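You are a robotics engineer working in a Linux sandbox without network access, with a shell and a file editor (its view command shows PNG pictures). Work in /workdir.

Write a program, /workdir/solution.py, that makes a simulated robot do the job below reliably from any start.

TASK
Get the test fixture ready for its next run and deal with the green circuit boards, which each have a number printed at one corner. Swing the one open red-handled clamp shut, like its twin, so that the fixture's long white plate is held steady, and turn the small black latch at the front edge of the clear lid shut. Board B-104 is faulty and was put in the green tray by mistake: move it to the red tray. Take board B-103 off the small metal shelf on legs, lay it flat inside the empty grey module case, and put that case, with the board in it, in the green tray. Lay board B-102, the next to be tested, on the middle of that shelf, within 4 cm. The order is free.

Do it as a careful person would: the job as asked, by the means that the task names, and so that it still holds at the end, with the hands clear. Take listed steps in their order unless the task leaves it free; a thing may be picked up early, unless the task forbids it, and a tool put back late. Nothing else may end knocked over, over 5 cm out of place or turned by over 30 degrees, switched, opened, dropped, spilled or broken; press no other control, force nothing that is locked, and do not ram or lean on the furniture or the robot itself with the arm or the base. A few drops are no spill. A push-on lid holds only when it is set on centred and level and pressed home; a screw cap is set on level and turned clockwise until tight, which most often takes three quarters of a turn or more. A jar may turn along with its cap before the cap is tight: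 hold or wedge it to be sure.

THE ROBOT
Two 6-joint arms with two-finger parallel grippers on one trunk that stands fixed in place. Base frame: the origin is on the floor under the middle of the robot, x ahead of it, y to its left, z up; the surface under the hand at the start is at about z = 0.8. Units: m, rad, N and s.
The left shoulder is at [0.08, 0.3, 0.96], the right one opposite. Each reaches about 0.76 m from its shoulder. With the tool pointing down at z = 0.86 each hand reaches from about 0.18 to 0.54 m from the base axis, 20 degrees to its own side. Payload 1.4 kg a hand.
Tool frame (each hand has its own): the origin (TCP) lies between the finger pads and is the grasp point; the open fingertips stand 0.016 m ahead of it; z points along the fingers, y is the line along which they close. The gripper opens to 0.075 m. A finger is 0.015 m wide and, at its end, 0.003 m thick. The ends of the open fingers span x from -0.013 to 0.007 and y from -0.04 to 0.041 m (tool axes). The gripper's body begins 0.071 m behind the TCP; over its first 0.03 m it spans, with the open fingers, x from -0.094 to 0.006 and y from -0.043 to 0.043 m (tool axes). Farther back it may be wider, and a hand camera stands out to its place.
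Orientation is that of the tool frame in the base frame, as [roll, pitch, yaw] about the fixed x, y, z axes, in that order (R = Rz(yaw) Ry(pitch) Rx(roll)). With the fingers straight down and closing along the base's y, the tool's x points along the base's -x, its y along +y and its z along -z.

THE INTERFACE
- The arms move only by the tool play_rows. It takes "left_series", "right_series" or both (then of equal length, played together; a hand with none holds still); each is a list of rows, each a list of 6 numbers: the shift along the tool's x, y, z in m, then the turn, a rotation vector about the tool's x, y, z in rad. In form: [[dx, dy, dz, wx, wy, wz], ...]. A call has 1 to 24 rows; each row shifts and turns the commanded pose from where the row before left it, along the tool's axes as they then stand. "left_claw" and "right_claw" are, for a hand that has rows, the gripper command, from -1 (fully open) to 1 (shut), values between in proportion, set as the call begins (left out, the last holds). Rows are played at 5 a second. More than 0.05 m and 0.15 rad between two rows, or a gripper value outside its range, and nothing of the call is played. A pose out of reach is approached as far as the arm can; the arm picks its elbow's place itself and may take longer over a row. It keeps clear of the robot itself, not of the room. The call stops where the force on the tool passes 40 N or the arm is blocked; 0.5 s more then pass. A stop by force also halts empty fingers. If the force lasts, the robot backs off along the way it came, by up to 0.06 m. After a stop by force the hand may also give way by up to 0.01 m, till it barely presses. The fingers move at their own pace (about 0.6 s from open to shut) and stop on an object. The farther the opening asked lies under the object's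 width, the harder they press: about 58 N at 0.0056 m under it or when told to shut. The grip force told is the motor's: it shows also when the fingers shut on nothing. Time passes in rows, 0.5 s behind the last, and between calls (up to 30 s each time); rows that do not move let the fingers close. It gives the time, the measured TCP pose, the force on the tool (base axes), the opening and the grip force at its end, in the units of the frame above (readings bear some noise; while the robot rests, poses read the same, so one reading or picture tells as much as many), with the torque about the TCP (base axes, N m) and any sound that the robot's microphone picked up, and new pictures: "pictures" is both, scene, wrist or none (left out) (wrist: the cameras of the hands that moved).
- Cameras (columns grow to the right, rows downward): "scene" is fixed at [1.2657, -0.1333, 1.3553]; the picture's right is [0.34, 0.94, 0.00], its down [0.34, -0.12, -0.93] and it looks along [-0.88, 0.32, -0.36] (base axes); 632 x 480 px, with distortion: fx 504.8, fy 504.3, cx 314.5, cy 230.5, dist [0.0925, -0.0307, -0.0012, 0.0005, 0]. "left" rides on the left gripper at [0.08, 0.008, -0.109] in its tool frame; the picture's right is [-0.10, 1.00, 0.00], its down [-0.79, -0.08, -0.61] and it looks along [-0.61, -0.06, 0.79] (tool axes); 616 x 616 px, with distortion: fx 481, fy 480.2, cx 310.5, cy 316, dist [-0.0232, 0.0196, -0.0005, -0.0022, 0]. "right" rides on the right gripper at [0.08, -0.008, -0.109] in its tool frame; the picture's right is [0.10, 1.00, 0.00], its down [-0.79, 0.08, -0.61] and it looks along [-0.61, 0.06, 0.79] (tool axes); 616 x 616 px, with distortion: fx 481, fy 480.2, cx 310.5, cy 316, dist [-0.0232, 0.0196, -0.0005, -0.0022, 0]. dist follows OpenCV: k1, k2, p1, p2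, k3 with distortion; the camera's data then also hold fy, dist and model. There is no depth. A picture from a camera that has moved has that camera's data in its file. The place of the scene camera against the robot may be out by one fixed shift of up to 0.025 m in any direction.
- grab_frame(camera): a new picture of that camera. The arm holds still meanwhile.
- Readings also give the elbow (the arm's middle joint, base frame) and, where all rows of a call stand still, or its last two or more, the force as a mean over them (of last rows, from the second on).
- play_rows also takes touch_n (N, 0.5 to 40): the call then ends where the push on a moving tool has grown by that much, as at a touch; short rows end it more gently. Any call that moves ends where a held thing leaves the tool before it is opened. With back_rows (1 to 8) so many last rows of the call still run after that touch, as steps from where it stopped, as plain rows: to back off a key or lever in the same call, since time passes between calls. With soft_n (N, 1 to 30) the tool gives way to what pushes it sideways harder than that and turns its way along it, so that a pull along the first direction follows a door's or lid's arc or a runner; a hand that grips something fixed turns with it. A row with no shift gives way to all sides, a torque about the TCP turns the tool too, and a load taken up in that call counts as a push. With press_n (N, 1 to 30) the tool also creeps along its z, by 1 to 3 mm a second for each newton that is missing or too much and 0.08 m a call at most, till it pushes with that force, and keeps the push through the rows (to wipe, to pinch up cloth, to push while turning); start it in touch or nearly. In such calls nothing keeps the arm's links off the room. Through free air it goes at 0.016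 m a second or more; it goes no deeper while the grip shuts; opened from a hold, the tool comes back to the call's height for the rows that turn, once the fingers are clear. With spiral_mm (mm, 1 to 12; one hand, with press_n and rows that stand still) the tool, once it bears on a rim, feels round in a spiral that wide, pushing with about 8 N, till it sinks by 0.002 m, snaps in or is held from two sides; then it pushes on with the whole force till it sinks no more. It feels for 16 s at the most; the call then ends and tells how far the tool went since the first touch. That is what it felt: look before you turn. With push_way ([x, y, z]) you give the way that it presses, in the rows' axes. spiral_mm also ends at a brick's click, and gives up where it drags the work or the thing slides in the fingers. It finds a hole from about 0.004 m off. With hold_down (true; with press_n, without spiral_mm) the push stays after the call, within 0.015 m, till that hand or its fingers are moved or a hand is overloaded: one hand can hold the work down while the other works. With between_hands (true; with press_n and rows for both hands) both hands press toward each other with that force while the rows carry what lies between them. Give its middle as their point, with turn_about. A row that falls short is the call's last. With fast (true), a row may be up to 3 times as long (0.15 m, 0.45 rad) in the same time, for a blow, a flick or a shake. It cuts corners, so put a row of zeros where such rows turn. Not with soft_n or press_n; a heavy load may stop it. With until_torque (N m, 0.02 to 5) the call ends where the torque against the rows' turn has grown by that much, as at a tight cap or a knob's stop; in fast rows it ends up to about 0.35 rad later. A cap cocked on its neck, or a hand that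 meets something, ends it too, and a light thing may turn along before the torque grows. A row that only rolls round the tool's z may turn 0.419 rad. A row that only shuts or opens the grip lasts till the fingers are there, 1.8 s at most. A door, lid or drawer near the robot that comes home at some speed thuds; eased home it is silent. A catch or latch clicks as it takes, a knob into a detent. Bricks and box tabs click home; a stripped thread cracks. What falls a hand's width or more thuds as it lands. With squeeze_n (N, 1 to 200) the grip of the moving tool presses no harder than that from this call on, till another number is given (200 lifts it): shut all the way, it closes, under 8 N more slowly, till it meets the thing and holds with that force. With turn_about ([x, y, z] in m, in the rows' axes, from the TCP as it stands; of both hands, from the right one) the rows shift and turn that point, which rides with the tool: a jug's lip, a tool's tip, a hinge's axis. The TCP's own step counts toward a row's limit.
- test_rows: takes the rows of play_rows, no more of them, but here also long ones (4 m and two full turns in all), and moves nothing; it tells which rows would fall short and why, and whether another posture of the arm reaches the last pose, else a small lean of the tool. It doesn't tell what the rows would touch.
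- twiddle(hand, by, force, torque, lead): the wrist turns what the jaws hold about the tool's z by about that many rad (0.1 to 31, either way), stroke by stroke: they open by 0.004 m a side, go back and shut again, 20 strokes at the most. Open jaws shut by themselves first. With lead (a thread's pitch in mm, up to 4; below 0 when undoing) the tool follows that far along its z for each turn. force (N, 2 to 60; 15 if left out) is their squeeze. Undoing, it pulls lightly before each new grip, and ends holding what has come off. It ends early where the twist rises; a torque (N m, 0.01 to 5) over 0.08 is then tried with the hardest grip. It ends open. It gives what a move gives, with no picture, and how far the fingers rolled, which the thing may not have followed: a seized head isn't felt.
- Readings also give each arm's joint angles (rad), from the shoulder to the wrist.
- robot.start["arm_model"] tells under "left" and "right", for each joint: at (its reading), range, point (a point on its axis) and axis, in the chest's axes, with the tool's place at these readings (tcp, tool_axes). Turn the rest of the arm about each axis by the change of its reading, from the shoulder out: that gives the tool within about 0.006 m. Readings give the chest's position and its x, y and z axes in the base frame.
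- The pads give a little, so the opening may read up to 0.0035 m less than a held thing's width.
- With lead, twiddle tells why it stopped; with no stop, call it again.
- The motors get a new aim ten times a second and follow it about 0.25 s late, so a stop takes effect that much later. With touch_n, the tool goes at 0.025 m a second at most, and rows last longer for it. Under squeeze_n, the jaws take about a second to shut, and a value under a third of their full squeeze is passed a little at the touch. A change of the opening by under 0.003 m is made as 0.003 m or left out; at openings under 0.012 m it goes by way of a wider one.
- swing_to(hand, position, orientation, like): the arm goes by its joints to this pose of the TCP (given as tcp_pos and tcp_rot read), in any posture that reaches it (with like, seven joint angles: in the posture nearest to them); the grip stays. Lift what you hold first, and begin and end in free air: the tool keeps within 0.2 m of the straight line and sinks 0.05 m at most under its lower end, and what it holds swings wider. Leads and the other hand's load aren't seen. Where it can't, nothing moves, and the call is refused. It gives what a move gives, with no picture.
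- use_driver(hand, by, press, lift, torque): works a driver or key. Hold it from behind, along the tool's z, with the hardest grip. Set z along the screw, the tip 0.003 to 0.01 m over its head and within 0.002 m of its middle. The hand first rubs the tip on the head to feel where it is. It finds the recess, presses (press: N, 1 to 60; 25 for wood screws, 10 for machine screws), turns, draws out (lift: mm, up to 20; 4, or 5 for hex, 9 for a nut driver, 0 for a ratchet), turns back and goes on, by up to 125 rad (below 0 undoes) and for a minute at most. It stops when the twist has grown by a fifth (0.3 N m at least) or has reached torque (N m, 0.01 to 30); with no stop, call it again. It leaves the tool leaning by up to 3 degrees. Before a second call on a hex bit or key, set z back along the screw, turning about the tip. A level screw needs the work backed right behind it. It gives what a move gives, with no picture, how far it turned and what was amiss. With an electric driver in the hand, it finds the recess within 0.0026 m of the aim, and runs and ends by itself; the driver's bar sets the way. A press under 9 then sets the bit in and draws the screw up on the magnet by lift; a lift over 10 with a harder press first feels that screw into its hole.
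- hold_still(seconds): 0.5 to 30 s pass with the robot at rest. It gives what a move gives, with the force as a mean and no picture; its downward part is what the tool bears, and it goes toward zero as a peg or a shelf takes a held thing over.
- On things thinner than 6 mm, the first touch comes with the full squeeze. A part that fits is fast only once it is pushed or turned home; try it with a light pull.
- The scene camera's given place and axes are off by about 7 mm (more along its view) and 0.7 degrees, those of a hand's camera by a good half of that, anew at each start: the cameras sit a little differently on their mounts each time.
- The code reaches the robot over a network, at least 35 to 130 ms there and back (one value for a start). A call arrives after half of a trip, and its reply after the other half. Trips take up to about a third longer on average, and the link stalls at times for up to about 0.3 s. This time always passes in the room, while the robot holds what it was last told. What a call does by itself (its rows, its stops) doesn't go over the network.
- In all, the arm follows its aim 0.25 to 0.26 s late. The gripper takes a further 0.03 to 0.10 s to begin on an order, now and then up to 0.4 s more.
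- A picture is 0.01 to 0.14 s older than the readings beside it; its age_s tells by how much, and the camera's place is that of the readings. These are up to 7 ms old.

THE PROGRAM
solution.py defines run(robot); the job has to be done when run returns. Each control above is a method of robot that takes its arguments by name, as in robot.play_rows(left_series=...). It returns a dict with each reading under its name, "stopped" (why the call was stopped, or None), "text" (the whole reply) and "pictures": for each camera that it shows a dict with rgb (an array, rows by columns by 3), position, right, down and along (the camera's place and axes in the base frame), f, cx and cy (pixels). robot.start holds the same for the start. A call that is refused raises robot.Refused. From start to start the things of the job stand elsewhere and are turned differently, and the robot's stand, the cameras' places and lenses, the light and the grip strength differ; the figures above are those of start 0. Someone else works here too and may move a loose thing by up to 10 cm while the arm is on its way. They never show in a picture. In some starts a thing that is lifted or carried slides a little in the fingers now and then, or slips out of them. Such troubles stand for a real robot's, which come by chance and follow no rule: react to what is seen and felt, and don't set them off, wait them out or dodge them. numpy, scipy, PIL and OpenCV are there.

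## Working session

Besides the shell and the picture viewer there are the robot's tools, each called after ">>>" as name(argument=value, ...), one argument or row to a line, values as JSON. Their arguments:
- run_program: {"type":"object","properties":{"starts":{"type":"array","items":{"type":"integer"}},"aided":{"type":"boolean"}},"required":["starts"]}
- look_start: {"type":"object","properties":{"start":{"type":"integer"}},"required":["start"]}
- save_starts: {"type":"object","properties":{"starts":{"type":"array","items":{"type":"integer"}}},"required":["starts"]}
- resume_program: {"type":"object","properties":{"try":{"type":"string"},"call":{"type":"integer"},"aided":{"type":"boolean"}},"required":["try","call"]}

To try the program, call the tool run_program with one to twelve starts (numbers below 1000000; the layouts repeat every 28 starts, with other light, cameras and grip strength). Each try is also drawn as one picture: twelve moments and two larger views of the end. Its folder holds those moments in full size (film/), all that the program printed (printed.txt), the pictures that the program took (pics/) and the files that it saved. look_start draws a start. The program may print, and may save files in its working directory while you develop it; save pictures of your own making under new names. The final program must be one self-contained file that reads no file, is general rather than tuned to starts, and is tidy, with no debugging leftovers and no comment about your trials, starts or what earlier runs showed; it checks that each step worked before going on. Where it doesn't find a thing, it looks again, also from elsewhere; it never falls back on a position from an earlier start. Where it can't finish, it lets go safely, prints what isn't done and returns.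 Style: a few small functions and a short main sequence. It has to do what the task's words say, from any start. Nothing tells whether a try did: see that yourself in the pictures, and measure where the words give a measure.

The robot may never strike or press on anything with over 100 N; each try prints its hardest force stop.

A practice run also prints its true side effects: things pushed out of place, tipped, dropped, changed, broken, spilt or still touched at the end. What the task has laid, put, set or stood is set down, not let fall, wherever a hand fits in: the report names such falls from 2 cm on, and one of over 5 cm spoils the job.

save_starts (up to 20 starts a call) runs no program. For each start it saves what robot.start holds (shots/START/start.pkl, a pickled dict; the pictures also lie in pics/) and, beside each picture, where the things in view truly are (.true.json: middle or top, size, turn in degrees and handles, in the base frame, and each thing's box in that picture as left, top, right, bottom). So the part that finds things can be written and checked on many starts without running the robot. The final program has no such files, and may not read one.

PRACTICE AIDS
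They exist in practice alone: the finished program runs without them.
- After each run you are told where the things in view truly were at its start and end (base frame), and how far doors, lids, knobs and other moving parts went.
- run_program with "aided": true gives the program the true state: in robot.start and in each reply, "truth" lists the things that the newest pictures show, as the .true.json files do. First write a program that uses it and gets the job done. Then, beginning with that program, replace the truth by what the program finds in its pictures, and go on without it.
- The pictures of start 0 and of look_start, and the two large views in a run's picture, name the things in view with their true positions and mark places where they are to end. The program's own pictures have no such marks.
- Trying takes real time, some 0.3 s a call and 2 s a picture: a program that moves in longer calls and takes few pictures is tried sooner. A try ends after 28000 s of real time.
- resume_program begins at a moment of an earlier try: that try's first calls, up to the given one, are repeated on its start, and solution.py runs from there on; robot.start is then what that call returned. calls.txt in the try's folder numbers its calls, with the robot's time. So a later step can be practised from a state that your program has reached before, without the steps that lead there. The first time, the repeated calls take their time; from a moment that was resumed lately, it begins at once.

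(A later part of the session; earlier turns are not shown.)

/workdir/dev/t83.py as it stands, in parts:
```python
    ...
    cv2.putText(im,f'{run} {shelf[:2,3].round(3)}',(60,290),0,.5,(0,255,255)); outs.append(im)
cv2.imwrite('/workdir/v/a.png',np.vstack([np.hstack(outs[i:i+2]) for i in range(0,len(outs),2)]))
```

```bash
cd /workdir && ls runs/048_start311/pics | tail -14; ls runs/048_start327/pics | tail -14; ls dev; cat dev/show.py | head -60
```

```text
317_right.json
317_right.png
319_right.json
319_right.png
325_right.json
325_right.png
330_right.json
330_right.png
332_right.json
332_right.png
334_right.json
334_right.png
341_right.json
341_right.png
297_right.json
297_right.png
303_left.json
303_left.png
310_left.json
310_left.png
314_left.json
314_left.png
316_left.json
316_left.png
318_left.json
318_left.png
325_left.json
325_left.png
R.pkl
bench.py
cal0.pkl
cal11.pkl
cal12.pkl
cam.py
dims.py
e1.py
e2.py
e3.py
e4.py
e5.py
e6.py
e7.py
ed.py
kin0.py
lev.py
levers.pkl
levers2.pkl
log.py
mock.py
mont.py
p0.py
p1.py
probe.py
res.py
res2.py
res_old.py
res_shut.py
show.py
sight.pkl
str.py
sum.py
t1.py
t10.py
t101.py
t102.py
t103.py
t104.py
t105.py
t106.py
t107.py
t108.py
t11.py
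t12.py
t13.py
t14.py
t15.py
t16.py
t17.py
t18.py
t19.py
t2.py
t20.py
t21.py
t22.py
t23.py
t24.py
t25.py
t26.py
t27.py
t28.py
t3.py
t30.py
t31.py
t32.py
t33.py
t34.py
t35.py
t36.py
t37.py
t38.py
t39.py
t4.py
t40.py
t41.py
t42.py
t43.py
t44.py
t45.py
t46.py
t47.py
t48.py
t49.py
t5.py
t50.py
t51.py
t52.py
t53.py
t54.py
t55.py
t56.py
t57.py
t58.py
t59.py
t6.py
t60.py
t61.py
t62.py
t63.py
t64.py
t65.py
t66.py
t67.py
t68.py
t69.py
t7.py
t70.py
t71.py
t72.py
t73.py
t8.py
t80.py
t81.py
t82.py
t83.py
t84.py
t85.py
t86.py
t87.py
t88.py
t9.py
u.py
"""show.py run idx... : pictures of a run with the model drawn in"""
from u import *
from p5 import *
SHAPES=[BOARD,CASE,FULL_CASE,SHELF,GREEN_TRAY,RED_TRAY]
def getlog(run):
    return pickle.load(open(glob.glob(f'/workdir/runs/{run}*/log.pkl')[0],'rb'))
def restore(D,i):
    l=D['log'][i]; a=Arm(Fake(D['start']),l['side']); a.errors,a.mount,a.q,a.gap=l['errors'],l['mount'],l['q'],l['gap']
    if l.get('held'): a.held=Thing(SHAPES[l['held'][0]],l['held'][1])
    d=dict(l['data']); d['rgb']=cv2.imdecode(d['rgb'],1)
    return Picture(d,a),{n:Thing(SHAPES[s],T) for n,(s,T) in l.get('things',{}).items()},l
def wire(im,pic,shape,T,col):
    if T[2,3]<.03: return
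    for a,b in pic.project(apply(T,shape.ends.reshape(-1,3))).reshape(-1,2,2):
        if abs(a).max()<2000 and abs(b).max()<2000: cv2.line(im,tuple((a*16).astype(int)),tuple(((a+(b-a)*.4)*16).astype(int)),col,1,cv2.LINE_AA,4)
if __name__=='__main__':
    D=getlog(sys.argv[1]); ims=[]; raw='raw' in sys.argv; idx=[int(i) for i in sys.argv[2:] if i!='raw']
    for i in idx:
        pic,things,l=restore(D,i); im=pic.rgb[...,::-1].astype(np.uint8).copy()
        if not raw:
            for n,t in things.items(): wire(im,pic,t.shape,inv(pic.camera())@t.pose,(0,255,0) if n in l['fits'] else (0,128,255))
            if pic.arm.held: wire(im,pic,pic.arm.held.shape,inv(pic.arm.lens())@pic.arm.held.pose,(255,0,255))
        ims.append(im[:440])
    mont(ims,min(3,len(ims)),labels=idx)
```

```bash
cd /workdir && cat src/p5.py src/p3.py
```

```text
from p4 import *

SURVEY = [(-15, .16, 1.02, 12), (20, .16, 1.02, 12), (55, .16, 1.02, 12), (55, .2, 1.07, 21), (25, .2, 1.07, 21),
          (-5, .2, 1.07, 21), (0, .22, 1.12, 31), (35, .22, 1.12, 31), (30, .35, 1.18, 40), (0, .35, 1.18, 40)]
TRAY_FLOOR = shift(z=0.0034)


def polar(arm, inward, r, z, tilt):
    azimuth = -np.sign(arm.base[1]) * inward * DEG
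    return at((arm.base[0] + r * np.cos(azimuth), arm.base[1] + r * np.sin(azimuth), z), aim(azimuth, tilt * DEG))


def home(arm):
    return polar(arm, -35, 0.2, 1.03, 15)


def best_view(arm, point, distance, obstacles, aside=0.):
    """The cost of the best tool pose that has the point in clear sight, and that pose."""
    swing, tilt, far = (grid.ravel() for grid in np.meshgrid(np.arange(-90, 91, 15) * DEG, np.arange(0, 61, 10) * DEG, (0.85, 1, 1.2, 1.45)))
    poses = at(point, aim(bearing(arm, point) + swing, tilt)) @ pose(-apply(arm.lens(), np.outer(far * distance, (0, -0.28, 1))))
    sight = (poses @ arm.lens())[:, :3, 3] - point
    reach = arm.solve(poses)[1]
    cost = 3 * abs(far - 1) + 0.5 * (swing - aside) ** 2 + 2 * tilt ** 2 + 0.005 / reach.clip(0.005)
    clear = obstacles.distance(point + sight[:, None] * np.linspace(0.3, 1, 8)[:, None]).min(1) > 0.025
    cost[~clear | (obstacles.room(arm, poses, arm.gap) < 2 * MARGIN) | (reach < 0.005)] = np.inf
    return cost.min(), poses[cost.argmin()]


class World:
    """What is known of the things around the robot, and the arms that move among them."""

    def __init__(self, robot):
        self.arms, self.things = [Arm(robot, side) for side in ("left", "right")], {}
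        self.sightings, self.seen, self.busy, self.drift = [], {}, self.arms, np.zeros(3)
        self.pic, self.chance = None, np.random.default_rng(0)

    def station(self):
        """The frame of the fixed things: the shelf's, shifted by what a hand finds at the fixture."""
        return pose(self.drift) @ self.things["shelf"].pose

    def obstacles(self, arm, without=None):
        """All that the arm must keep clear of, while the other arm is at home."""
        other, = (other for other in self.arms if other is not arm)
        fixed = STATION + [box for name, box in LEVER_BOXES.items() if name != without]
        station = (self.station(), fixed) if "shelf" in self.things else (np.eye(4), UNEXPLORED)
        parked = pose(other.base, (0, 0, bearing(other, home(other)[:3, 3]))), [(-130, 290, -70, 70, 40, 400)]
        return Obstacles([(frame, np.divide(boxes, 1000)) for frame, boxes in ((np.eye(4), ROOM), station, parked)]
                         + [(thing.pose, thing.shape.boxes) for name, thing in self.things.items() if name != without])

    def travel(self, arm, goal):
        """Send the other arm home, then take this one to the goal."""
        for mover, target in [(other, home(other)) for other in self.busy if other is not arm] + [(arm, goal)]:
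            legs = route(mover, target, self.obstacles(mover))
            if legs is None:
                raise Trouble("no free way")
            for leg in legs:
                mover.go(leg)
        self.busy = [arm]

    def look_round(self, shifted=0.):
        """A round of pictures by both hands."""
        pics = []
        for arm in self.arms:
            arm.open_to(0.075)
            for inward, *view in SURVEY:
                self.travel(arm, polar(arm, inward + shifted, *view))
                pics.append(arm.picture())
        return pics

    def views(self, arm, things, sides):
        """Pictures from each side of whichever of the things the arm sees best."""
        for aside in sides:
            cost, view = min((best_view(arm, thing.pose[:3, 3], 0.3, self.obstacles(arm), aside) for thing in things), key=lambda v: v[0])
            if np.isfinite(cost):
                self.travel(arm, view)
                yield arm.picture()

    def calibrate_on_shelf(self, arm):
        """Make sure of an arm's calibration near the fixture."""
        shelf, self.drift = self.things["shelf"], np.zeros(3)
        for pic in self.views(arm, [shelf], (-0.6, 0.6)):
            guess = inv(pic.camera()) @ shelf.pose
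            fits = [fit_near(pic, shelf, self.things.values()), *search(pic, SHELF, SHELF_TOP, [WIDE])]
            fits = [fit._replace(pose=SHELF.nearest_twin(fit.pose, guess)) for fit in fits if fit.score > 0.45]
            self.sightings += [sighting(pic, shelf, fit) for fit in fits if alike(fit.pose, guess, 0.05, 0.15)][:1]
            note("shelf view", *fits, *[(pic.camera() @ fit.pose - shelf.pose)[:3, 3] * 1000 for fit in fits])  #DEV
            calibrate(self.sightings, (100, 30, 10, 4, 3))

    def survey(self, shifted):
        """Calibrate the arms and find the things of the job."""
        pics, things = self.look_round(shifted), {}
        for arm in self.arms:
            arm.find_fingertips([pic for pic in pics if pic.arm is arm])
        sightings = calibrate_on_boards(pics)
        for arm in self.arms[::-1] if sightings else ():
            pics += self.views(arm, {s.thing for s in sightings}, (0, -0.7, 0.7)[:max(0, 6 - sum(s.arm is arm for s in sightings))])
        self.sightings = calibrate_on_boards(pics)
        for name, shape, z in (("shelf", SHELF, SHELF_TOP), ("green tray", GREEN_TRAY, TABLE), ("red tray", RED_TRAY, TABLE), ("case", CASE, TABLE)):
            places = locate(pics, shape, z)
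            if not places:
                raise Trouble(f"the {name} was not found")
            things[name] = Thing(shape, shape.nearest_twin(places[0], np.eye(4)))
        things["B-104"], things["B-103"] = Thing(BOARD, things["green tray"].pose @ TRAY_FLOOR), Thing(BOARD, things["shelf"].pose)
        elsewhere = Obstacles([(things["shelf"].pose, np.divide(STATION, 1000)), (things["green tray"].pose, [centred(.085, .075, -.02, .02)])])
        loose = [s.thing.pose for s in self.sightings if elsewhere.distance(s.thing.pose[:3, 3]) > 0]
        if not loose:
            raise Trouble("B-102 was not found")
        self.things = {**things, "B-102": Thing(BOARD, levelled(min(loose, key=lambda T: norm(T[:2, 3])), TABLE))}

    def look(self, arm, wanted=None):
        """Take a picture and learn from it; returns whether it shows the wanted thing, which is also sought around its last place."""
        self.pic = pic = arm.picture()
        things = list(self.things.values())
        if arm.held and not arm.held.grip.edge_on:
            fit = fit_held(pic)
            note("held", fit, *([] if fit.pose is None else [(arm.lens() @ fit.pose - arm.held.pose)[:3, 3] * 1000]))  #DEV
            arm.held.pose = arm.lens() @ fit.pose if fit.score else arm.held.pose
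        fits = {name: (best_fit if name == wanted else fit_near)(pic, thing, things) for name, thing in self.things.items()}
        fits = {name: fit for name, fit in fits.items() if fit.score > 0.4 and fit.share > 0.3 or fit.score and name == wanted}
        self.sightings += [sighting(pic, self.things[name], fit) for name, fit in fits.items()
                           if alike(pic.camera() @ fit.pose, self.things[name].pose, 0.02, 0.1)]
        calibrate(self.sightings, (10, 4, 3))
        self.seen = {name: levelled(pic.camera() @ fit.pose, TABLE if self.things[name].shape.rough else None) for name, fit in fits.items()}
        if wanted in fits and not alike(self.seen[wanted], self.things[wanted].pose, 0.004, 0.04):
            note("MOVED", wanted, (self.seen[wanted] - self.things[wanted].pose)[:3, 3] * 1000)  #DEV
            self.things[wanted] = Thing(self.things[wanted].shape, self.seen[wanted], 0.003)
            self.sightings.append(sighting(pic, self.things[wanted], fits[wanted]))
        report(self, pic, fits, wanted)  #DEV
        return wanted in fits

    def look_about(self, name):
        """Try for a good look at a thing, at its last place and then round about it."""
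        thing = self.things[name]
        for x, y, aside in (0, 0, 0), (0, 0, 0.7), (-.08, 0, 0), (.08, 0, 0), (0, -.1, -0.4), (0, .1, 0.4):
            point, distance = thing.pose[:3, 3] + (x, y, 0), 0.19 + 1.7 * thing.shape.half[0]
            views = {arm: best_view(arm, point, distance, self.obstacles(arm), aside) for arm in self.arms}
            arm = min(views, key=lambda arm: views[arm][0] - 0.3 * (arm in self.busy))
            if np.isfinite(views[arm][0]):
                self.travel(arm, views[arm][1])
                if self.look(arm, name):
                    return True
        return False

    def find(self, name):
        """Get a good look at a thing, searching the whole table if it isn't near its last place."""
        lost = self.things[name]
        if self.look_about(name):
            return
        others = [thing for thing in self.things.values() if thing is not lost]
        places = locate(self.look_round(self.chance.uniform(-10, 10)), lost.shape, TABLE + 0.002, others)
        for place in [T for T in places if unclaimed(T, lost, others) and alike(levelled(lost.pose, TABLE), T, 0.4, 4)][:2]:
            self.things[name] = Thing(lost.shape, place, 0.003)
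            if self.look_about(name):
                return
        self.things[name] = lost
        raise Trouble(f"{name} was not found")
from p2 import *

WIDE, NEAR = [.005, .005, .008, .04, .04, .04], [.004, .004, .002, .008, .008, .04]
Sighting = namedtuple("Sighting", "arm q thing pose whitening")


class Thing:
    """A thing where it lies now, with how surely (m) its height is known."""

    def __init__(self, shape, where, slack=0.0005):
        self.shape, self.pose, self.height, self.slack = shape, where, where[2, 3], slack


def levelled(T, z=None):
    return shift(*T[:2, 3], T[2, 3] if z is None else z) @ turn(2, np.arctan2(T[1, 0] - T[0, 1], T[0, 0] + T[1, 1]))


def sighting(pic, thing, fit):
    noise = inv(fit.information) + np.diag([0.0005 + 0.002 * fit.pose[2, 3]] * 3 + [0.004] * 3) ** 2 * (25 if thing.shape.rough else 1)
    return Sighting(pic.arm, pic.q, thing, fit.pose, np.linalg.cholesky(inv(noise)).T)


def calibrate(sightings, doubts=(4, 3)):
    """Fit the arms' errors and the things' poses to all sightings; the odd ones out count for less."""
    n, arms, things = len(ERRORS), *(list(dict.fromkeys(getattr(s, key) for s in sightings)) for key in ("arm", "thing"))
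    cuts = np.cumsum([0] + [n] * len(arms) + [6] * len(things))
    slot = {item: np.arange(a, b) for item, a, b in zip(arms + things, cuts, cuts[1:])}
    nudge = np.eye(n + 7)[:, 1:] * 1e-6
    nudged = pose(nudge[:, n:n + 3], nudge[:, n + 3:])
    for doubt in doubts if sightings else ():
        weights = np.concatenate([ERRORS ** -2] * len(arms) + [np.array([1, 1, t.slack, 10 * t.slack, 10 * t.slack, 10]) ** -2 for t in things])
        H = np.diag(weights)
        g = weights * np.concatenate([arm.errors for arm in arms] + [six(inv(levelled(t.pose, t.height)) @ t.pose) for t in things])
        for s in sightings:
            r = six(inv(s.arm.camera(s.q, s.arm.errors + nudge[:, :n]) @ s.pose) @ s.thing.pose @ nudged) @ s.whitening.T
            J, weight, index = (r[1:] - r[0]) / 1e-6, 1 / (1 + r[0] @ r[0] / doubt ** 2), np.r_[slot[s.arm], slot[s.thing]]
            H[np.ix_(index, index)] += weight * J @ J.T
            g[index] += weight * J @ r[0]
        step = -np.linalg.solve(H, g)
        for arm in arms:
            arm.errors = arm.errors + step[slot[arm]]
        for thing in things:
            thing.pose = thing.pose @ pose(*step[slot[thing]].reshape(2, 3))


def blockers(pic, things, but=None):
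    """What may hide an edge, in the camera's frame."""
    held = [(pic.arm.held.shape, inv(pic.arm.lens()) @ pic.arm.held.pose)] if pic.arm.held else []
    return held + [(thing.shape, inv(pic.camera()) @ thing.pose) for thing in things if thing is not but]


def fit_near(pic, thing, things):
    """The thing's fit where it is thought to be; a fit that strays from there counts as a miss."""
    guess = inv(pic.camera()) @ thing.pose
    if not 0.05 < guess[2, 3] < 0.62:
        return NO_FIT
    fit = fit_edges(pic, thing.shape, guess, NEAR, blockers(pic, things, thing), colours=False)
    return fit if fit.pose is None or alike(guess, fit.pose, 0.008 + 0.015 * guess[2, 3], 0.1) else fit._replace(score=0)


def fit_held(pic):
    """The held thing's fit; between the finger pads it can only slide and swivel, and mostly it stays put."""
    def trust(fit):
        T = lens @ fit.pose
        slid, swivelled = norm(six(inv(held.pose) @ T).reshape(2, 3), axis=1)
        return fit.score - 50 * norm((held.pinched(T) - T)[:3, 3]) - 4 * slid - 0.8 * swivelled

    held, lens = pic.arm.held, pic.arm.lens()
    across = np.abs(held.pose[1, :3])
    spread = np.r_[0.004 - 0.0036 * across, 0.005 + 0.06 * across]
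    slides = [(0, 0, 0, 0.3), (0, 0, 0, 1), *product((-0.005, 0.003), (0.003, 0.011), (-0.12, 0.12), [1]), (0, 0.006, 0, 1), (0, 0.013, 0, 1)]
    fits = [fit_edges(pic, held.shape, inv(lens) @ pose((x, 0, z), (0, swivel, 0)) @ held.pinched(held.pose), width * spread, colours=False)
            for x, z, swivel, width in slides]
    return max((fit for fit in fits if fit.score > 0.35), key=trust, default=NO_FIT)


def unclaimed(where, thing, things):
    """Whether no other thing of this one's kind is known to lie there."""
    return not any(alike(other.pose, where, 0.045, 4) for other in things if other.shape is thing.shape and other is not thing)


def fits_around(pic, thing, things):
    """Fits of the thing's shape within a hand's length of its last place, or fallen from there to the table."""
    found = []
    for z in (thing.height, TABLE) if thing.height > TABLE + 0.02 else (thing.height,):
        for fit in search(pic, thing.shape, z, (NEAR, WIDE), blockers(pic, things, thing)):
            where = pic.camera() @ fit.pose
            if fit.share > 0.3 and norm((where - thing.pose)[:2, 3]) < 0.17 and -0.007 < where[2, 3] - z < 0.014 and unclaimed(where, thing, things):
                found.append(fit._replace(pose=thing.shape.nearest_twin(fit.pose, inv(pic.camera()) @ thing.pose)))
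    return found


def best_fit(pic, thing, things):
    """The thing's fit where it was or, if one is clearly better, where it has been moved to."""
    def doubt(fit):
        return 0.1 * (not alike(pic.camera() @ fit.pose, thing.pose, 0.025, 0.3))

    def merit(fit):
        return fit.score * fit.share ** 0.3 - doubt(fit) - 12 * min(abs((pic.camera() @ fit.pose)[2, 3] - thing.height), 0.004)

    fits = [fit_near(pic, thing, things), *fits_around(pic, thing, things)]
    return max((fit for fit in fits if fit.score and fit.score - doubt(fit) > 0.33), key=merit, default=NO_FIT)


def locate(pics, shape, z, things=()):
    """Where the shape lies flat at height z: the places that the pictures vote for, the surest first."""
    votes = []
    for pic in (pic for pic in pics if pic.camera()[2, 3] > z + 0.1):
        for fit in search(pic, shape, z, [NEAR], blockers(pic, things)):
            T = pic.camera() @ fit.pose
            if abs(T[2, 3] - z) < 0.012 and T[2, 2] > 0.997:
                votes.append(((fit.score - 0.3) * fit.share, pic, levelled(T, z)))

    def support(T):
        agree = [(vote, pic) for vote, pic, other in votes if alike(shape.nearest_twin(other, T), T, 0.025, 0.15)]
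        return sum({pic: vote for vote, pic in sorted(agree, key=lambda a: a[0])}.values())

    places = []
    for vote, _, T in sorted(votes, key=lambda v: -support(v[2]) - v[0]):
        places += [] if any(alike(T, other, 0.05, 4) for other in places) else [T]
    locate.dbg = [support(T) for T in places]  #DEV
    return places


def calibrate_on_boards(pics):
    """A first calibration, from the boards that the pictures show at about the table's height."""
    boards, sightings = [], []
    for pic in pics:
        pic.boards = search(pic, BOARD, TABLE, [WIDE]) if pic.boards is None else pic.boards
        for fit in pic.boards:
            place = levelled(pic.camera() @ fit.pose, TABLE + 0.002)
            if fit.score > 0.55 and fit.share > 0.42:
                boards += [] if any(alike(b.pose, place, 0.07, 0.3) for b in boards) else [Thing(BOARD, place, 0.002)]
                sightings.append(sighting(pic, min(boards, key=lambda b: norm(b.pose - place)), fit))
    calibrate(sightings, (100, 30, 10, 5, 3, 3))
    return sightings
```

```bash
cd /workdir && cat > dev/red.py <<'E'
"""red.py rundir... : the last picture of each run that shows much of the red tray"""
import sys,glob,cv2,numpy as np
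ims=[]
for r in sys.argv[1:]:
    fs=sorted(glob.glob(f'/workdir/runs/{r}/pics/*.png'))
    best=None
    for f in fs[::-1]:
        if 'scene' in f: continue
        im=cv2.imread(f); b,g,rr=im.astype(int).transpose(2,0,1)
        n=((rr>1.7*g)&(rr>1.7*b)&(rr>70)).sum()
        if n>22000: best=f; break
    im=cv2.resize(cv2.imread(best),(400,400)); cv2.putText(im,r+' '+best.split('/')[-1]+' of '+fs[-1].split('/')[-1][:3],(4,392),0,.42,(0,255,255),1); ims.append(im)
while len(ims)%3 and len(ims)>3: ims.append(0*ims[0])
cv2.imwrite('/workdir/v/a.png',np.vstack([np.hstack(ims[i:i+3]) for i in range(0,len(ims),3)]))
E
python3 dev/red.py 048_start311 048_start327
```

```text
(no output)
```

View /workdir/v/a.png

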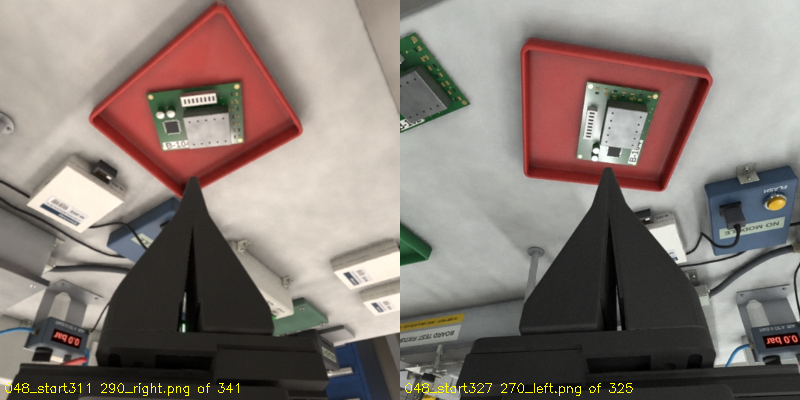

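>>> run_program(
  starts=[356,330,331,332,338,344],
)

```text
start 356: the program ran to its end; ended at 506 s after 277 calls; force stops 0; side effects: none; picture: runs/049_start356/film.png
truly, at the start (base frame, m): console-side clamp lever middle [0.78, 0.091, 0.932], turned to 58.0 degrees (shut 0.0, open 58.0); lid latch middle [0.677, -0.366, 0.936], turned to 90.0 degrees (shut 0.0, open 90.0); circuit board middle [0.4, -0.33, 0.813], turned 90.0 degrees; circuit board middle [0.566, -0.064, 0.97], turned 128.0 degrees; grey module case middle [0.425, -0.153, 0.807], turned -62.0 degrees; green tray top [0.4, -0.33, 0.803], turned 90.0 degrees; circuit board middle [0.277, -0.139, 0.809], turned -101.0 degrees; pick-off shelf top [0.59, -0.074, 0.961], turned 90.0 degrees; pass tray middle [0.4, -0.33, 0.811], turned 90.0 degrees; emergency stop button middle [0.51, 0.335, 0.886], slid to 0.0 (shut 0.0, open 0.008); flash button middle [0.502, 0.248, 0.835], slid to -0.0 (shut 0.0, open 0.004); programming plug middle [0.5, 0.195, 0.847], turned 90.0 degrees; reset button middle [0.505, 0.425, 0.867], slid to -0.0 (shut 0.0, open 0.004); start button middle [0.505, 0.465, 0.867], slid to -0.0 (shut 0.0, open 0.004); reject tray middle [0.34, 0.106, 0.811], turned -112.0 degrees; module cover middle [0.32, 0.5, 0.818], turned 90.0 degrees
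truly, at the end (base frame, m): console-side clamp lever middle [0.78, 0.043, 0.955], turned to -0.0 degrees (shut 0.0, open 58.0); lid latch middle [0.677, -0.365, 0.936], turned to -0.0 degrees (shut 0.0, open 90.0); circuit board middle [0.342, 0.111, 0.813], turned 158.0 degrees; circuit board middle [0.397, -0.327, 0.815], turned 0.0 degrees; grey module case middle [0.404, -0.329, 0.811], turned -90.0 degrees; green tray top [0.4, -0.33, 0.803], turned 90.0 degrees; circuit board middle [0.588, -0.087, 0.97], turned -150.0 degrees; pick-off shelf top [0.59, -0.074, 0.961], turned 90.0 degrees; module cover middle [0.32, 0.5, 0.818], turned 90.0 degrees; electronics module middle [0.312, 0.5, 0.81], turned 90.0 degrees; pass tray middle [0.4, -0.33, 0.811], turned 90.0 degrees; module cover middle [0.32, 0.65, 0.818], turned 90.0 degrees; reset button middle [0.505, 0.425, 0.867], slid to -0.0 (shut 0.0, open 0.004); start button middle [0.505, 0.465, 0.867], slid to -0.0 (shut 0.0, open 0.004); electronics module middle [0.312, 0.65, 0.81], turned 90.0 degrees; emergency stop button middle [0.51, 0.335, 0.886], slid to 0.0 (shut 0.0, open 0.008)
truly, parts that move: console-side clamp lever turns from 0 (shut) to 58 (open) degrees: 58 at the start, -0 to 58 on the way, -0 at the end; lid latch turns from 0 (shut) to 90 (open) degrees: 90 at the start, -0 to 90 on the way, -0 at the end; emergency stop button slides from 0 (shut) to 8 (open) mm: 0 at the start, 0 to 0 on the way, 0 at the end; flash button slides from 0 (shut) to 4 (open) mm: -0 at the start, -0 to -0 on the way, -0 at the end; reset button slides from 0 (shut) to 4 (open) mm: -0 at the start, -0 to -0 on the way, -0 at the end; start button slides from 0 (shut) to 4 (open) mm: -0 at the start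, -0 to -0 on the way, -0 at the end; console-side clamp arm turns from 0 (shut) to 90 (open) degrees: 88 at the start, 0 to 88 on the way, 0 at the end; sprung pressure fingers slides from 0 (shut) to 3 (open) mm: 1.4 at the start, 1.4 to 1.4 on the way, 1.4 at the end
All done.

start 330: the program ran to its end; ended at 501 s after 270 calls; force stops 0; side effects: none; picture: runs/049_start330/film.png
truly, at the start (base frame, m): console-side clamp lever middle [0.78, 0.391, 0.932], turned to 58.0 degrees (shut 0.0, open 58.0); lid latch middle [0.677, -0.066, 0.936], turned to 90.0 degrees (shut 0.0, open 90.0); circuit board middle [0.4, -0.03, 0.813], turned 90.0 degrees; red tray top [0.314, 0.413, 0.803], turned 48.0 degrees; circuit board middle [0.571, 0.223, 0.97], turned -171.0 degrees; grey module case middle [0.438, 0.167, 0.807], turned -46.0 degrees; green tray top [0.4, -0.03, 0.803], turned 90.0 degrees; circuit board middle [0.29, 0.15, 0.809], turned -3.0 degrees; pick-off shelf top [0.59, 0.226, 0.961], turned 90.0 degrees; reject tray middle [0.314, 0.413, 0.811], turned 48.0 degrees; grey case cover middle [0.55, -0.285, 0.806], turned 94.0 degrees; electronics module middle [0.562, 0.385, 0.81], turned 93.0 degrees; module cover middle [0.57, 0.385, 0.818], turned 93.0 degrees; programming plug middle [0.5, 0.495, 0.847], turned 90.0 degrees; programming lead middle [0.622, 0.423, 0.813]; flash button middle [0.502, 0.548, 0.835], slid to -0.0 (shut 0.0, open 0.004)
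truly, at the end (base frame, m): console-side clamp lever middle [0.78, 0.343, 0.955], turned to -0.0 degrees (shut 0.0, open 58.0); lid latch middle [0.677, -0.065, 0.936], turned to -0.0 degrees (shut 0.0, open 90.0); circuit board middle [0.317, 0.413, 0.813], turned -177.0 degrees; red tray top [0.314, 0.413, 0.803], turned 48.0 degrees; circuit board middle [0.393, -0.03, 0.815], turned 180.0 degrees; grey module case middle [0.402, -0.031, 0.811], turned -90.0 degrees; green tray top [0.4, -0.03, 0.803], turned 90.0 degrees; circuit board middle [0.589, 0.213, 0.97], turned 75.0 degrees; pick-off shelf top [0.59, 0.226, 0.961], turned 90.0 degrees; reject tray middle [0.314, 0.413, 0.811], turned 48.0 degrees; programming plug middle [0.5, 0.495, 0.847], turned 90.0 degrees; flash button middle [0.502, 0.548, 0.835], slid to -0.0 (shut 0.0, open 0.004); emergency stop button middle [0.51, 0.635, 0.886], slid to 0.0 (shut 0.0, open 0.008); module cover middle [0.57, 0.385, 0.818], turned 93.0 degrees; electronics module middle [0.562, 0.385, 0.81], turned 93.0 degrees; grey case cover middle [0.55, -0.285, 0.806], turned 94.0 degrees
truly, parts that move: console-side clamp lever turns from 0 (shut) to 58 (open) degrees: 58 at the start, -0 to 58 on the way, -0 at the end; lid latch turns from 0 (shut) to 90 (open) degrees: 90 at the start, -0 to 90 on the way, -0 at the end; flash button slides from 0 (shut) to 4 (open) mm: -0 at the start, -0 to -0 on the way, -0 at the end; console-side clamp arm turns from 0 (shut) to 90 (open) degrees: 88 at the start, 0 to 88 on the way, 0 at the end; emergency stop button slides from 0 (shut) to 8 (open) mm: 0 at the start, 0 to 0 on the way, 0 at the end; sprung pressure fingers slides from 0 (shut) to 3 (open) mm: 1.4 at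 the start, 1.4 to 1.4 on the way, 1.4 at the end; acrylic fixture lid turns from 0 (shut) to 72 (open) degrees: -0 at the start, -0 to -0 on the way, -0 at the end; tray-side clamp arm turns from 0 (shut) to 90 (open) degrees: 0 at the start, 0 to 0 on the way, 0 at the end
B-104: it is no longer where it was
All done.

start 331: the program ran to its end; ended at 555 s after 295 calls; force stops 0; side effects: none; picture: runs/049_start331/film.png
truly, at the start (base frame, m): console-side clamp lever middle [0.78, 0.091, 0.932], turned to 58.0 degrees (shut 0.0, open 58.0); lid latch middle [0.677, -0.366, 0.936], turned to 90.0 degrees (shut 0.0, open 90.0); circuit board middle [0.4, -0.33, 0.813], turned 90.0 degrees; red tray top [0.311, 0.043, 0.803], turned 162.0 degrees; circuit board middle [0.584, -0.092, 0.97], turned 38.0 degrees; grey module case middle [0.408, -0.144, 0.807], turned -98.0 degrees; green tray top [0.4, -0.33, 0.803], turned 90.0 degrees; circuit board middle [0.267, -0.164, 0.809], turned -72.0 degrees; pick-off shelf top [0.59, -0.074, 0.961], turned 90.0 degrees; pass tray middle [0.4, -0.33, 0.811], turned 90.0 degrees; emergency stop button middle [0.51, 0.335, 0.886], slid to 0.0 (shut 0.0, open 0.008); flash button middle [0.502, 0.248, 0.835], slid to -0.0 (shut 0.0, open 0.004); programming plug middle [0.5, 0.195, 0.847], turned 90.0 degrees; reset button middle [0.505, 0.425, 0.867], slid to -0.0 (shut 0.0, open 0.004); module cover middle [0.32, 0.5, 0.818], turned 90.0 degrees; tester power switch middle [0.575, 0.465, 0.869], turned to 60.0 degrees (shut 0.0, open 60.0)
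truly, at the end (base frame, m): console-side clamp lever middle [0.78, 0.043, 0.955], turned to -0.0 degrees (shut 0.0, open 58.0); lid latch middle [0.677, -0.365, 0.936], turned to 0.0 degrees (shut 0.0, open 90.0); circuit board middle [0.314, 0.045, 0.813], turned 162.0 degrees; red tray top [0.311, 0.043, 0.803], turned 162.0 degrees; circuit board middle [0.402, -0.331, 0.815], turned 150.0 degrees; grey module case middle [0.408, -0.335, 0.811], turned -120.0 degrees; green tray top [0.4, -0.33, 0.803], turned 90.0 degrees; circuit board middle [0.588, -0.085, 0.97], turned -149.0 degrees; pick-off shelf top [0.59, -0.074, 0.961], turned 90.0 degrees; module cover middle [0.32, 0.5, 0.818], turned 90.0 degrees; electronics module middle [0.312, 0.5, 0.81], turned 90.0 degrees; pass tray middle [0.4, -0.33, 0.811], turned 90.0 degrees; reset button middle [0.505, 0.425, 0.867], slid to -0.0 (shut 0.0, open 0.004); emergency stop button middle [0.51, 0.335, 0.886], slid to 0.0 (shut 0.0, open 0.008); start button middle [0.505, 0.465, 0.867], slid to -0.0 (shut 0.0, open 0.004); module cover middle [0.32, 0.65, 0.818], turned 90.0 degrees
truly, parts that move: console-side clamp lever turns from 0 (shut) to 58 (open) degrees: 58 at the start, -0 to 58 on the way, -0 at the end; lid latch turns from 0 (shut) to 90 (open) degrees: 90 at the start, -0 to 90 on the way, 0 at the end; emergency stop button slides from 0 (shut) to 8 (open) mm: 0 at the start, 0 to 0 on the way, 0 at the end; flash button slides from 0 (shut) to 4 (open) mm: -0 at the start, -0 to -0 on the way, -0 at the end; reset button slides from 0 (shut) to 4 (open) mm: -0 at the start, -0 to -0 on the way, -0 at the end; tester power switch turns from 0 (shut) to 60 (open) degrees: 60 at the start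, 60 to 60 on the way, 60 at the end; start button slides from 0 (shut) to 4 (open) mm: -0 at the start, -0 to -0 on the way, -0 at the end; tester mode dial turns from 0 (shut) to 60 (open) degrees: 0 at the start, 0 to 0 on the way, 0 at the end
All done.

start 332: the program ran to its end; ended at 549 s after 299 calls; force stops 0; side effects: none; picture: runs/049_start332/film.png
truly, at the start (base frame, m): console-side clamp lever middle [0.78, 0.191, 0.932], turned to 58.0 degrees (shut 0.0, open 58.0); lid latch middle [0.677, -0.266, 0.936], turned to 90.0 degrees (shut 0.0, open 90.0); circuit board middle [0.4, -0.23, 0.813], turned 90.0 degrees; circuit board middle [0.61, 0.04, 0.97], turned -180.0 degrees; grey module case middle [0.442, -0.061, 0.807], turned -161.0 degrees; green tray top [0.4, -0.23, 0.803], turned 90.0 degrees; circuit board middle [0.286, -0.059, 0.809], turned 145.0 degrees; pick-off shelf top [0.59, 0.026, 0.961], turned 90.0 degrees; pass tray middle [0.4, -0.23, 0.811], turned 90.0 degrees; programming plug middle [0.5, 0.295, 0.847], turned 90.0 degrees; flash button middle [0.502, 0.348, 0.835], slid to -0.0 (shut 0.0, open 0.004); emergency stop button middle [0.51, 0.435, 0.886], slid to 0.0 (shut 0.0, open 0.008); reject tray middle [0.364, 0.123, 0.811], turned -79.0 degrees; electronics module middle [0.562, 0.185, 0.81], turned 93.0 degrees; module cover middle [0.57, 0.185, 0.818], turned 93.0 degrees; programming lead middle [0.622, 0.223, 0.813]
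truly, at the end (base frame, m): console-side clamp lever middle [0.78, 0.143, 0.955], turned to -0.0 degrees (shut 0.0, open 58.0); lid latch middle [0.677, -0.265, 0.936], turned to -0.0 degrees (shut 0.0, open 90.0); circuit board middle [0.361, 0.126, 0.813], turned 146.0 degrees; circuit board middle [0.397, -0.227, 0.815], turned 149.0 degrees; grey module case middle [0.404, -0.232, 0.811], turned -120.0 degrees; green tray top [0.4, -0.23, 0.803], turned 90.0 degrees; circuit board middle [0.59, 0.015, 0.97], turned -120.0 degrees; pick-off shelf top [0.59, 0.026, 0.961], turned 90.0 degrees; module cover middle [0.32, 0.6, 0.818], turned 90.0 degrees; electronics module middle [0.312, 0.6, 0.81], turned 90.0 degrees; emergency stop button middle [0.51, 0.435, 0.886], slid to 0.0 (shut 0.0, open 0.008); reset button middle [0.505, 0.525, 0.867], slid to -0.0 (shut 0.0, open 0.004); flash button middle [0.502, 0.348, 0.835], slid to -0.0 (shut 0.0, open 0.004); pass tray middle [0.4, -0.23, 0.811], turned 90.0 degrees; programming plug middle [0.5, 0.295, 0.847], turned 90.0 degrees; start button middle [0.505, 0.565, 0.867], slid to -0.0 (shut 0.0, open 0.004)
truly, parts that move: console-side clamp lever turns from 0 (shut) to 58 (open) degrees: 58 at the start, -0 to 58 on the way, -0 at the end; lid latch turns from 0 (shut) to 90 (open) degrees: 90 at the start, -0 to 90 on the way, -0 at the end; flash button slides from 0 (shut) to 4 (open) mm: -0 at the start, -0 to -0 on the way, -0 at the end; emergency stop button slides from 0 (shut) to 8 (open) mm: 0 at the start, 0 to 0 on the way, 0 at the end; reset button slides from 0 (shut) to 4 (open) mm: -0 at the start, -0 to -0 on the way, -0 at the end; tester mode dial turns from 0 (shut) to 60 (open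) degrees: 0 at the start, 0 to 0 on the way, 0 at the end; start button slides from 0 (shut) to 4 (open) mm: -0 at the start, -0 to -0 on the way, -0 at the end; console-side clamp arm turns from 0 (shut) to 90 (open) degrees: 88 at the start, 0 to 88 on the way, 0 at the end
B-104: it is no longer where it was
All done.

start 338: the program ran to its end; ended at 550 s after 304 calls; force stops 0; side effects: none; picture: runs/049_start338/film.png
truly, at the start (base frame, m): console-side clamp lever middle [0.78, 0.091, 0.932], turned to 58.0 degrees (shut 0.0, open 58.0); lid latch middle [0.677, -0.366, 0.936], turned to 90.0 degrees (shut 0.0, open 90.0); circuit board middle [0.4, -0.33, 0.813], turned 90.0 degrees; circuit board middle [0.615, -0.077, 0.97], turned 2.0 degrees; grey module case middle [0.42, -0.121, 0.807], turned 158.0 degrees; green tray top [0.4, -0.33, 0.803], turned 90.0 degrees; circuit board middle [0.268, -0.143, 0.809], turned -166.0 degrees; pick-off shelf top [0.59, -0.074, 0.961], turned 90.0 degrees; pass tray middle [0.4, -0.33, 0.811], turned 90.0 degrees; emergency stop button middle [0.51, 0.335, 0.886], slid to 0.0 (shut 0.0, open 0.008); flash button middle [0.502, 0.248, 0.835], slid to -0.0 (shut 0.0, open 0.004); programming plug middle [0.5, 0.195, 0.847], turned 90.0 degrees; reset button middle [0.505, 0.425, 0.867], slid to -0.0 (shut 0.0, open 0.004); start button middle [0.505, 0.465, 0.867], slid to -0.0 (shut 0.0, open 0.004); module cover middle [0.32, 0.5, 0.818], turned 90.0 degrees; electronics module middle [0.312, 0.5, 0.81], turned 90.0 degrees
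truly, at the end (base frame, m): console-side clamp lever middle [0.78, 0.043, 0.955], turned to -0.0 degrees (shut 0.0, open 58.0); lid latch middle [0.677, -0.365, 0.936], turned to -0.0 degrees (shut 0.0, open 90.0); circuit board middle [0.413, -0.324, 0.815], turned -149.0 degrees; grey module case middle [0.406, -0.328, 0.811], turned 120.0 degrees; green tray top [0.4, -0.33, 0.803], turned 90.0 degrees; circuit board middle [0.587, -0.087, 0.97], turned 120.0 degrees; pick-off shelf top [0.59, -0.074, 0.961], turned 90.0 degrees; module cover middle [0.32, 0.5, 0.818], turned 90.0 degrees; electronics module middle [0.312, 0.5, 0.81], turned 90.0 degrees; pass tray middle [0.4, -0.33, 0.811], turned 90.0 degrees; reset button middle [0.505, 0.425, 0.867], slid to -0.0 (shut 0.0, open 0.004); start button middle [0.505, 0.465, 0.867], slid to -0.0 (shut 0.0, open 0.004); module cover middle [0.32, 0.65, 0.818], turned 90.0 degrees; emergency stop button middle [0.51, 0.335, 0.886], slid to 0.0 (shut 0.0, open 0.008); electronics module middle [0.312, 0.65, 0.81], turned 90.0 degrees; flash button middle [0.502, 0.248, 0.835], slid to -0.0 (shut 0.0, open 0.004)
truly, parts that move: console-side clamp lever turns from 0 (shut) to 58 (open) degrees: 58 at the start, -0 to 58 on the way, -0 at the end; lid latch turns from 0 (shut) to 90 (open) degrees: 90 at the start, -0 to 90 on the way, -0 at the end; emergency stop button slides from 0 (shut) to 8 (open) mm: 0 at the start, 0 to 0 on the way, 0 at the end; flash button slides from 0 (shut) to 4 (open) mm: -0 at the start, -0 to -0 on the way, -0 at the end; reset button slides from 0 (shut) to 4 (open) mm: -0 at the start, -0 to -0 on the way, -0 at the end; start button slides from 0 (shut) to 4 (open) mm: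 -0 at the start, -0 to -0 on the way, -0 at the end; press ram slides from 0 (shut) to 60 (open) mm: -0 at the start, -0 to -0 on the way, -0 at the end; tester mode dial turns from 0 (shut) to 60 (open) degrees: 0 at the start, 0 to 0 on the way, 0 at the end
B-104: it is no longer where it was
All done.

start 344: the program ran to its end; ended at 496 s after 271 calls; force stops 0; side effects: none; picture: runs/049_start344/film.png
truly, at the start (base frame, m): console-side clamp lever middle [0.83, 0.241, 0.932], turned to 58.0 degrees (shut 0.0, open 58.0); lid latch middle [0.727, -0.216, 0.936], turned to 90.0 degrees (shut 0.0, open 90.0); circuit board middle [0.45, -0.18, 0.813], turned 90.0 degrees; red tray top [0.394, 0.271, 0.803], turned 50.0 degrees; circuit board middle [0.662, 0.076, 0.97], turned 108.0 degrees; grey module case middle [0.493, -0.007, 0.807], turned 125.0 degrees; green tray top [0.45, -0.18, 0.803], turned 90.0 degrees; circuit board middle [0.323, -0.003, 0.809], turned -44.0 degrees; pick-off shelf top [0.64, 0.076, 0.961], turned 90.0 degrees; reject tray middle [0.394, 0.271, 0.811], turned 50.0 degrees; pass tray middle [0.45, -0.18, 0.811], turned 90.0 degrees; programming plug middle [0.55, 0.345, 0.847], turned 90.0 degrees; electronics module middle [0.612, 0.235, 0.81], turned 93.0 degrees; module cover middle [0.62, 0.235, 0.818], turned 93.0 degrees; emergency stop button middle [0.56, 0.485, 0.886], slid to 0.0 (shut 0.0, open 0.008); grey case cover middle [0.6, -0.435, 0.806], turned 94.0 degrees
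truly, at the end (base frame, m): console-side clamp lever middle [0.83, 0.193, 0.955], turned to -0.0 degrees (shut 0.0, open 58.0); lid latch middle [0.727, -0.215, 0.936], turned to -0.0 degrees (shut 0.0, open 90.0); circuit board middle [0.396, 0.269, 0.813], turned 110.0 degrees; red tray top [0.394, 0.271, 0.803], turned 50.0 degrees; circuit board middle [0.461, -0.178, 0.815], turned 0.0 degrees; grey module case middle [0.452, -0.179, 0.811], turned 90.0 degrees; green tray top [0.45, -0.18, 0.803], turned 90.0 degrees; circuit board middle [0.639, 0.065, 0.97], turned 75.0 degrees; pick-off shelf top [0.64, 0.076, 0.961], turned 90.0 degrees; reject tray middle [0.394, 0.271, 0.811], turned 50.0 degrees; module cover middle [0.37, 0.65, 0.818], turned 90.0 degrees; electronics module middle [0.362, 0.65, 0.81], turned 90.0 degrees; emergency stop button middle [0.56, 0.485, 0.886], slid to 0.0 (shut 0.0, open 0.008); programming plug middle [0.55, 0.345, 0.847], turned 90.0 degrees; flash button middle [0.552, 0.398, 0.835], slid to -0.0 (shut 0.0, open 0.004); pass tray middle [0.45, -0.18, 0.811], turned 90.0 degrees
truly, parts that move: console-side clamp lever turns from 0 (shut) to 58 (open) degrees: 58 at the start, -0 to 58 on the way, -0 at the end; lid latch turns from 0 (shut) to 90 (open) degrees: 90 at the start, -0 to 90 on the way, -0 at the end; emergency stop button slides from 0 (shut) to 8 (open) mm: 0 at the start, 0 to 0 on the way, 0 at the end; reset button slides from 0 (shut) to 4 (open) mm: -0 at the start, -0 to -0 on the way, -0 at the end; flash button slides from 0 (shut) to 4 (open) mm: -0 at the start, -0 to -0 on the way, -0 at the end; start button slides from 0 (shut) to 4 (open) mm: -0 at the start, -0 to -0 on the way, -0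 at the end; console-side clamp arm turns from 0 (shut) to 90 (open) degrees: 88 at the start, 0 to 88 on the way, 0 at the end; sprung pressure fingers slides from 0 (shut) to 3 (open) mm: 1.4 at the start, 1.4 to 1.4 on the way, 1.4 at the end
All done.
```

```bash
cd /workdir && cp solution.py solution_ok049.py.bak && rm -rf src_v9 && cp -r src src_v9 && python3 dev/red.py 049_start338 049_start356 049_start332
```

```text
(no output)
```

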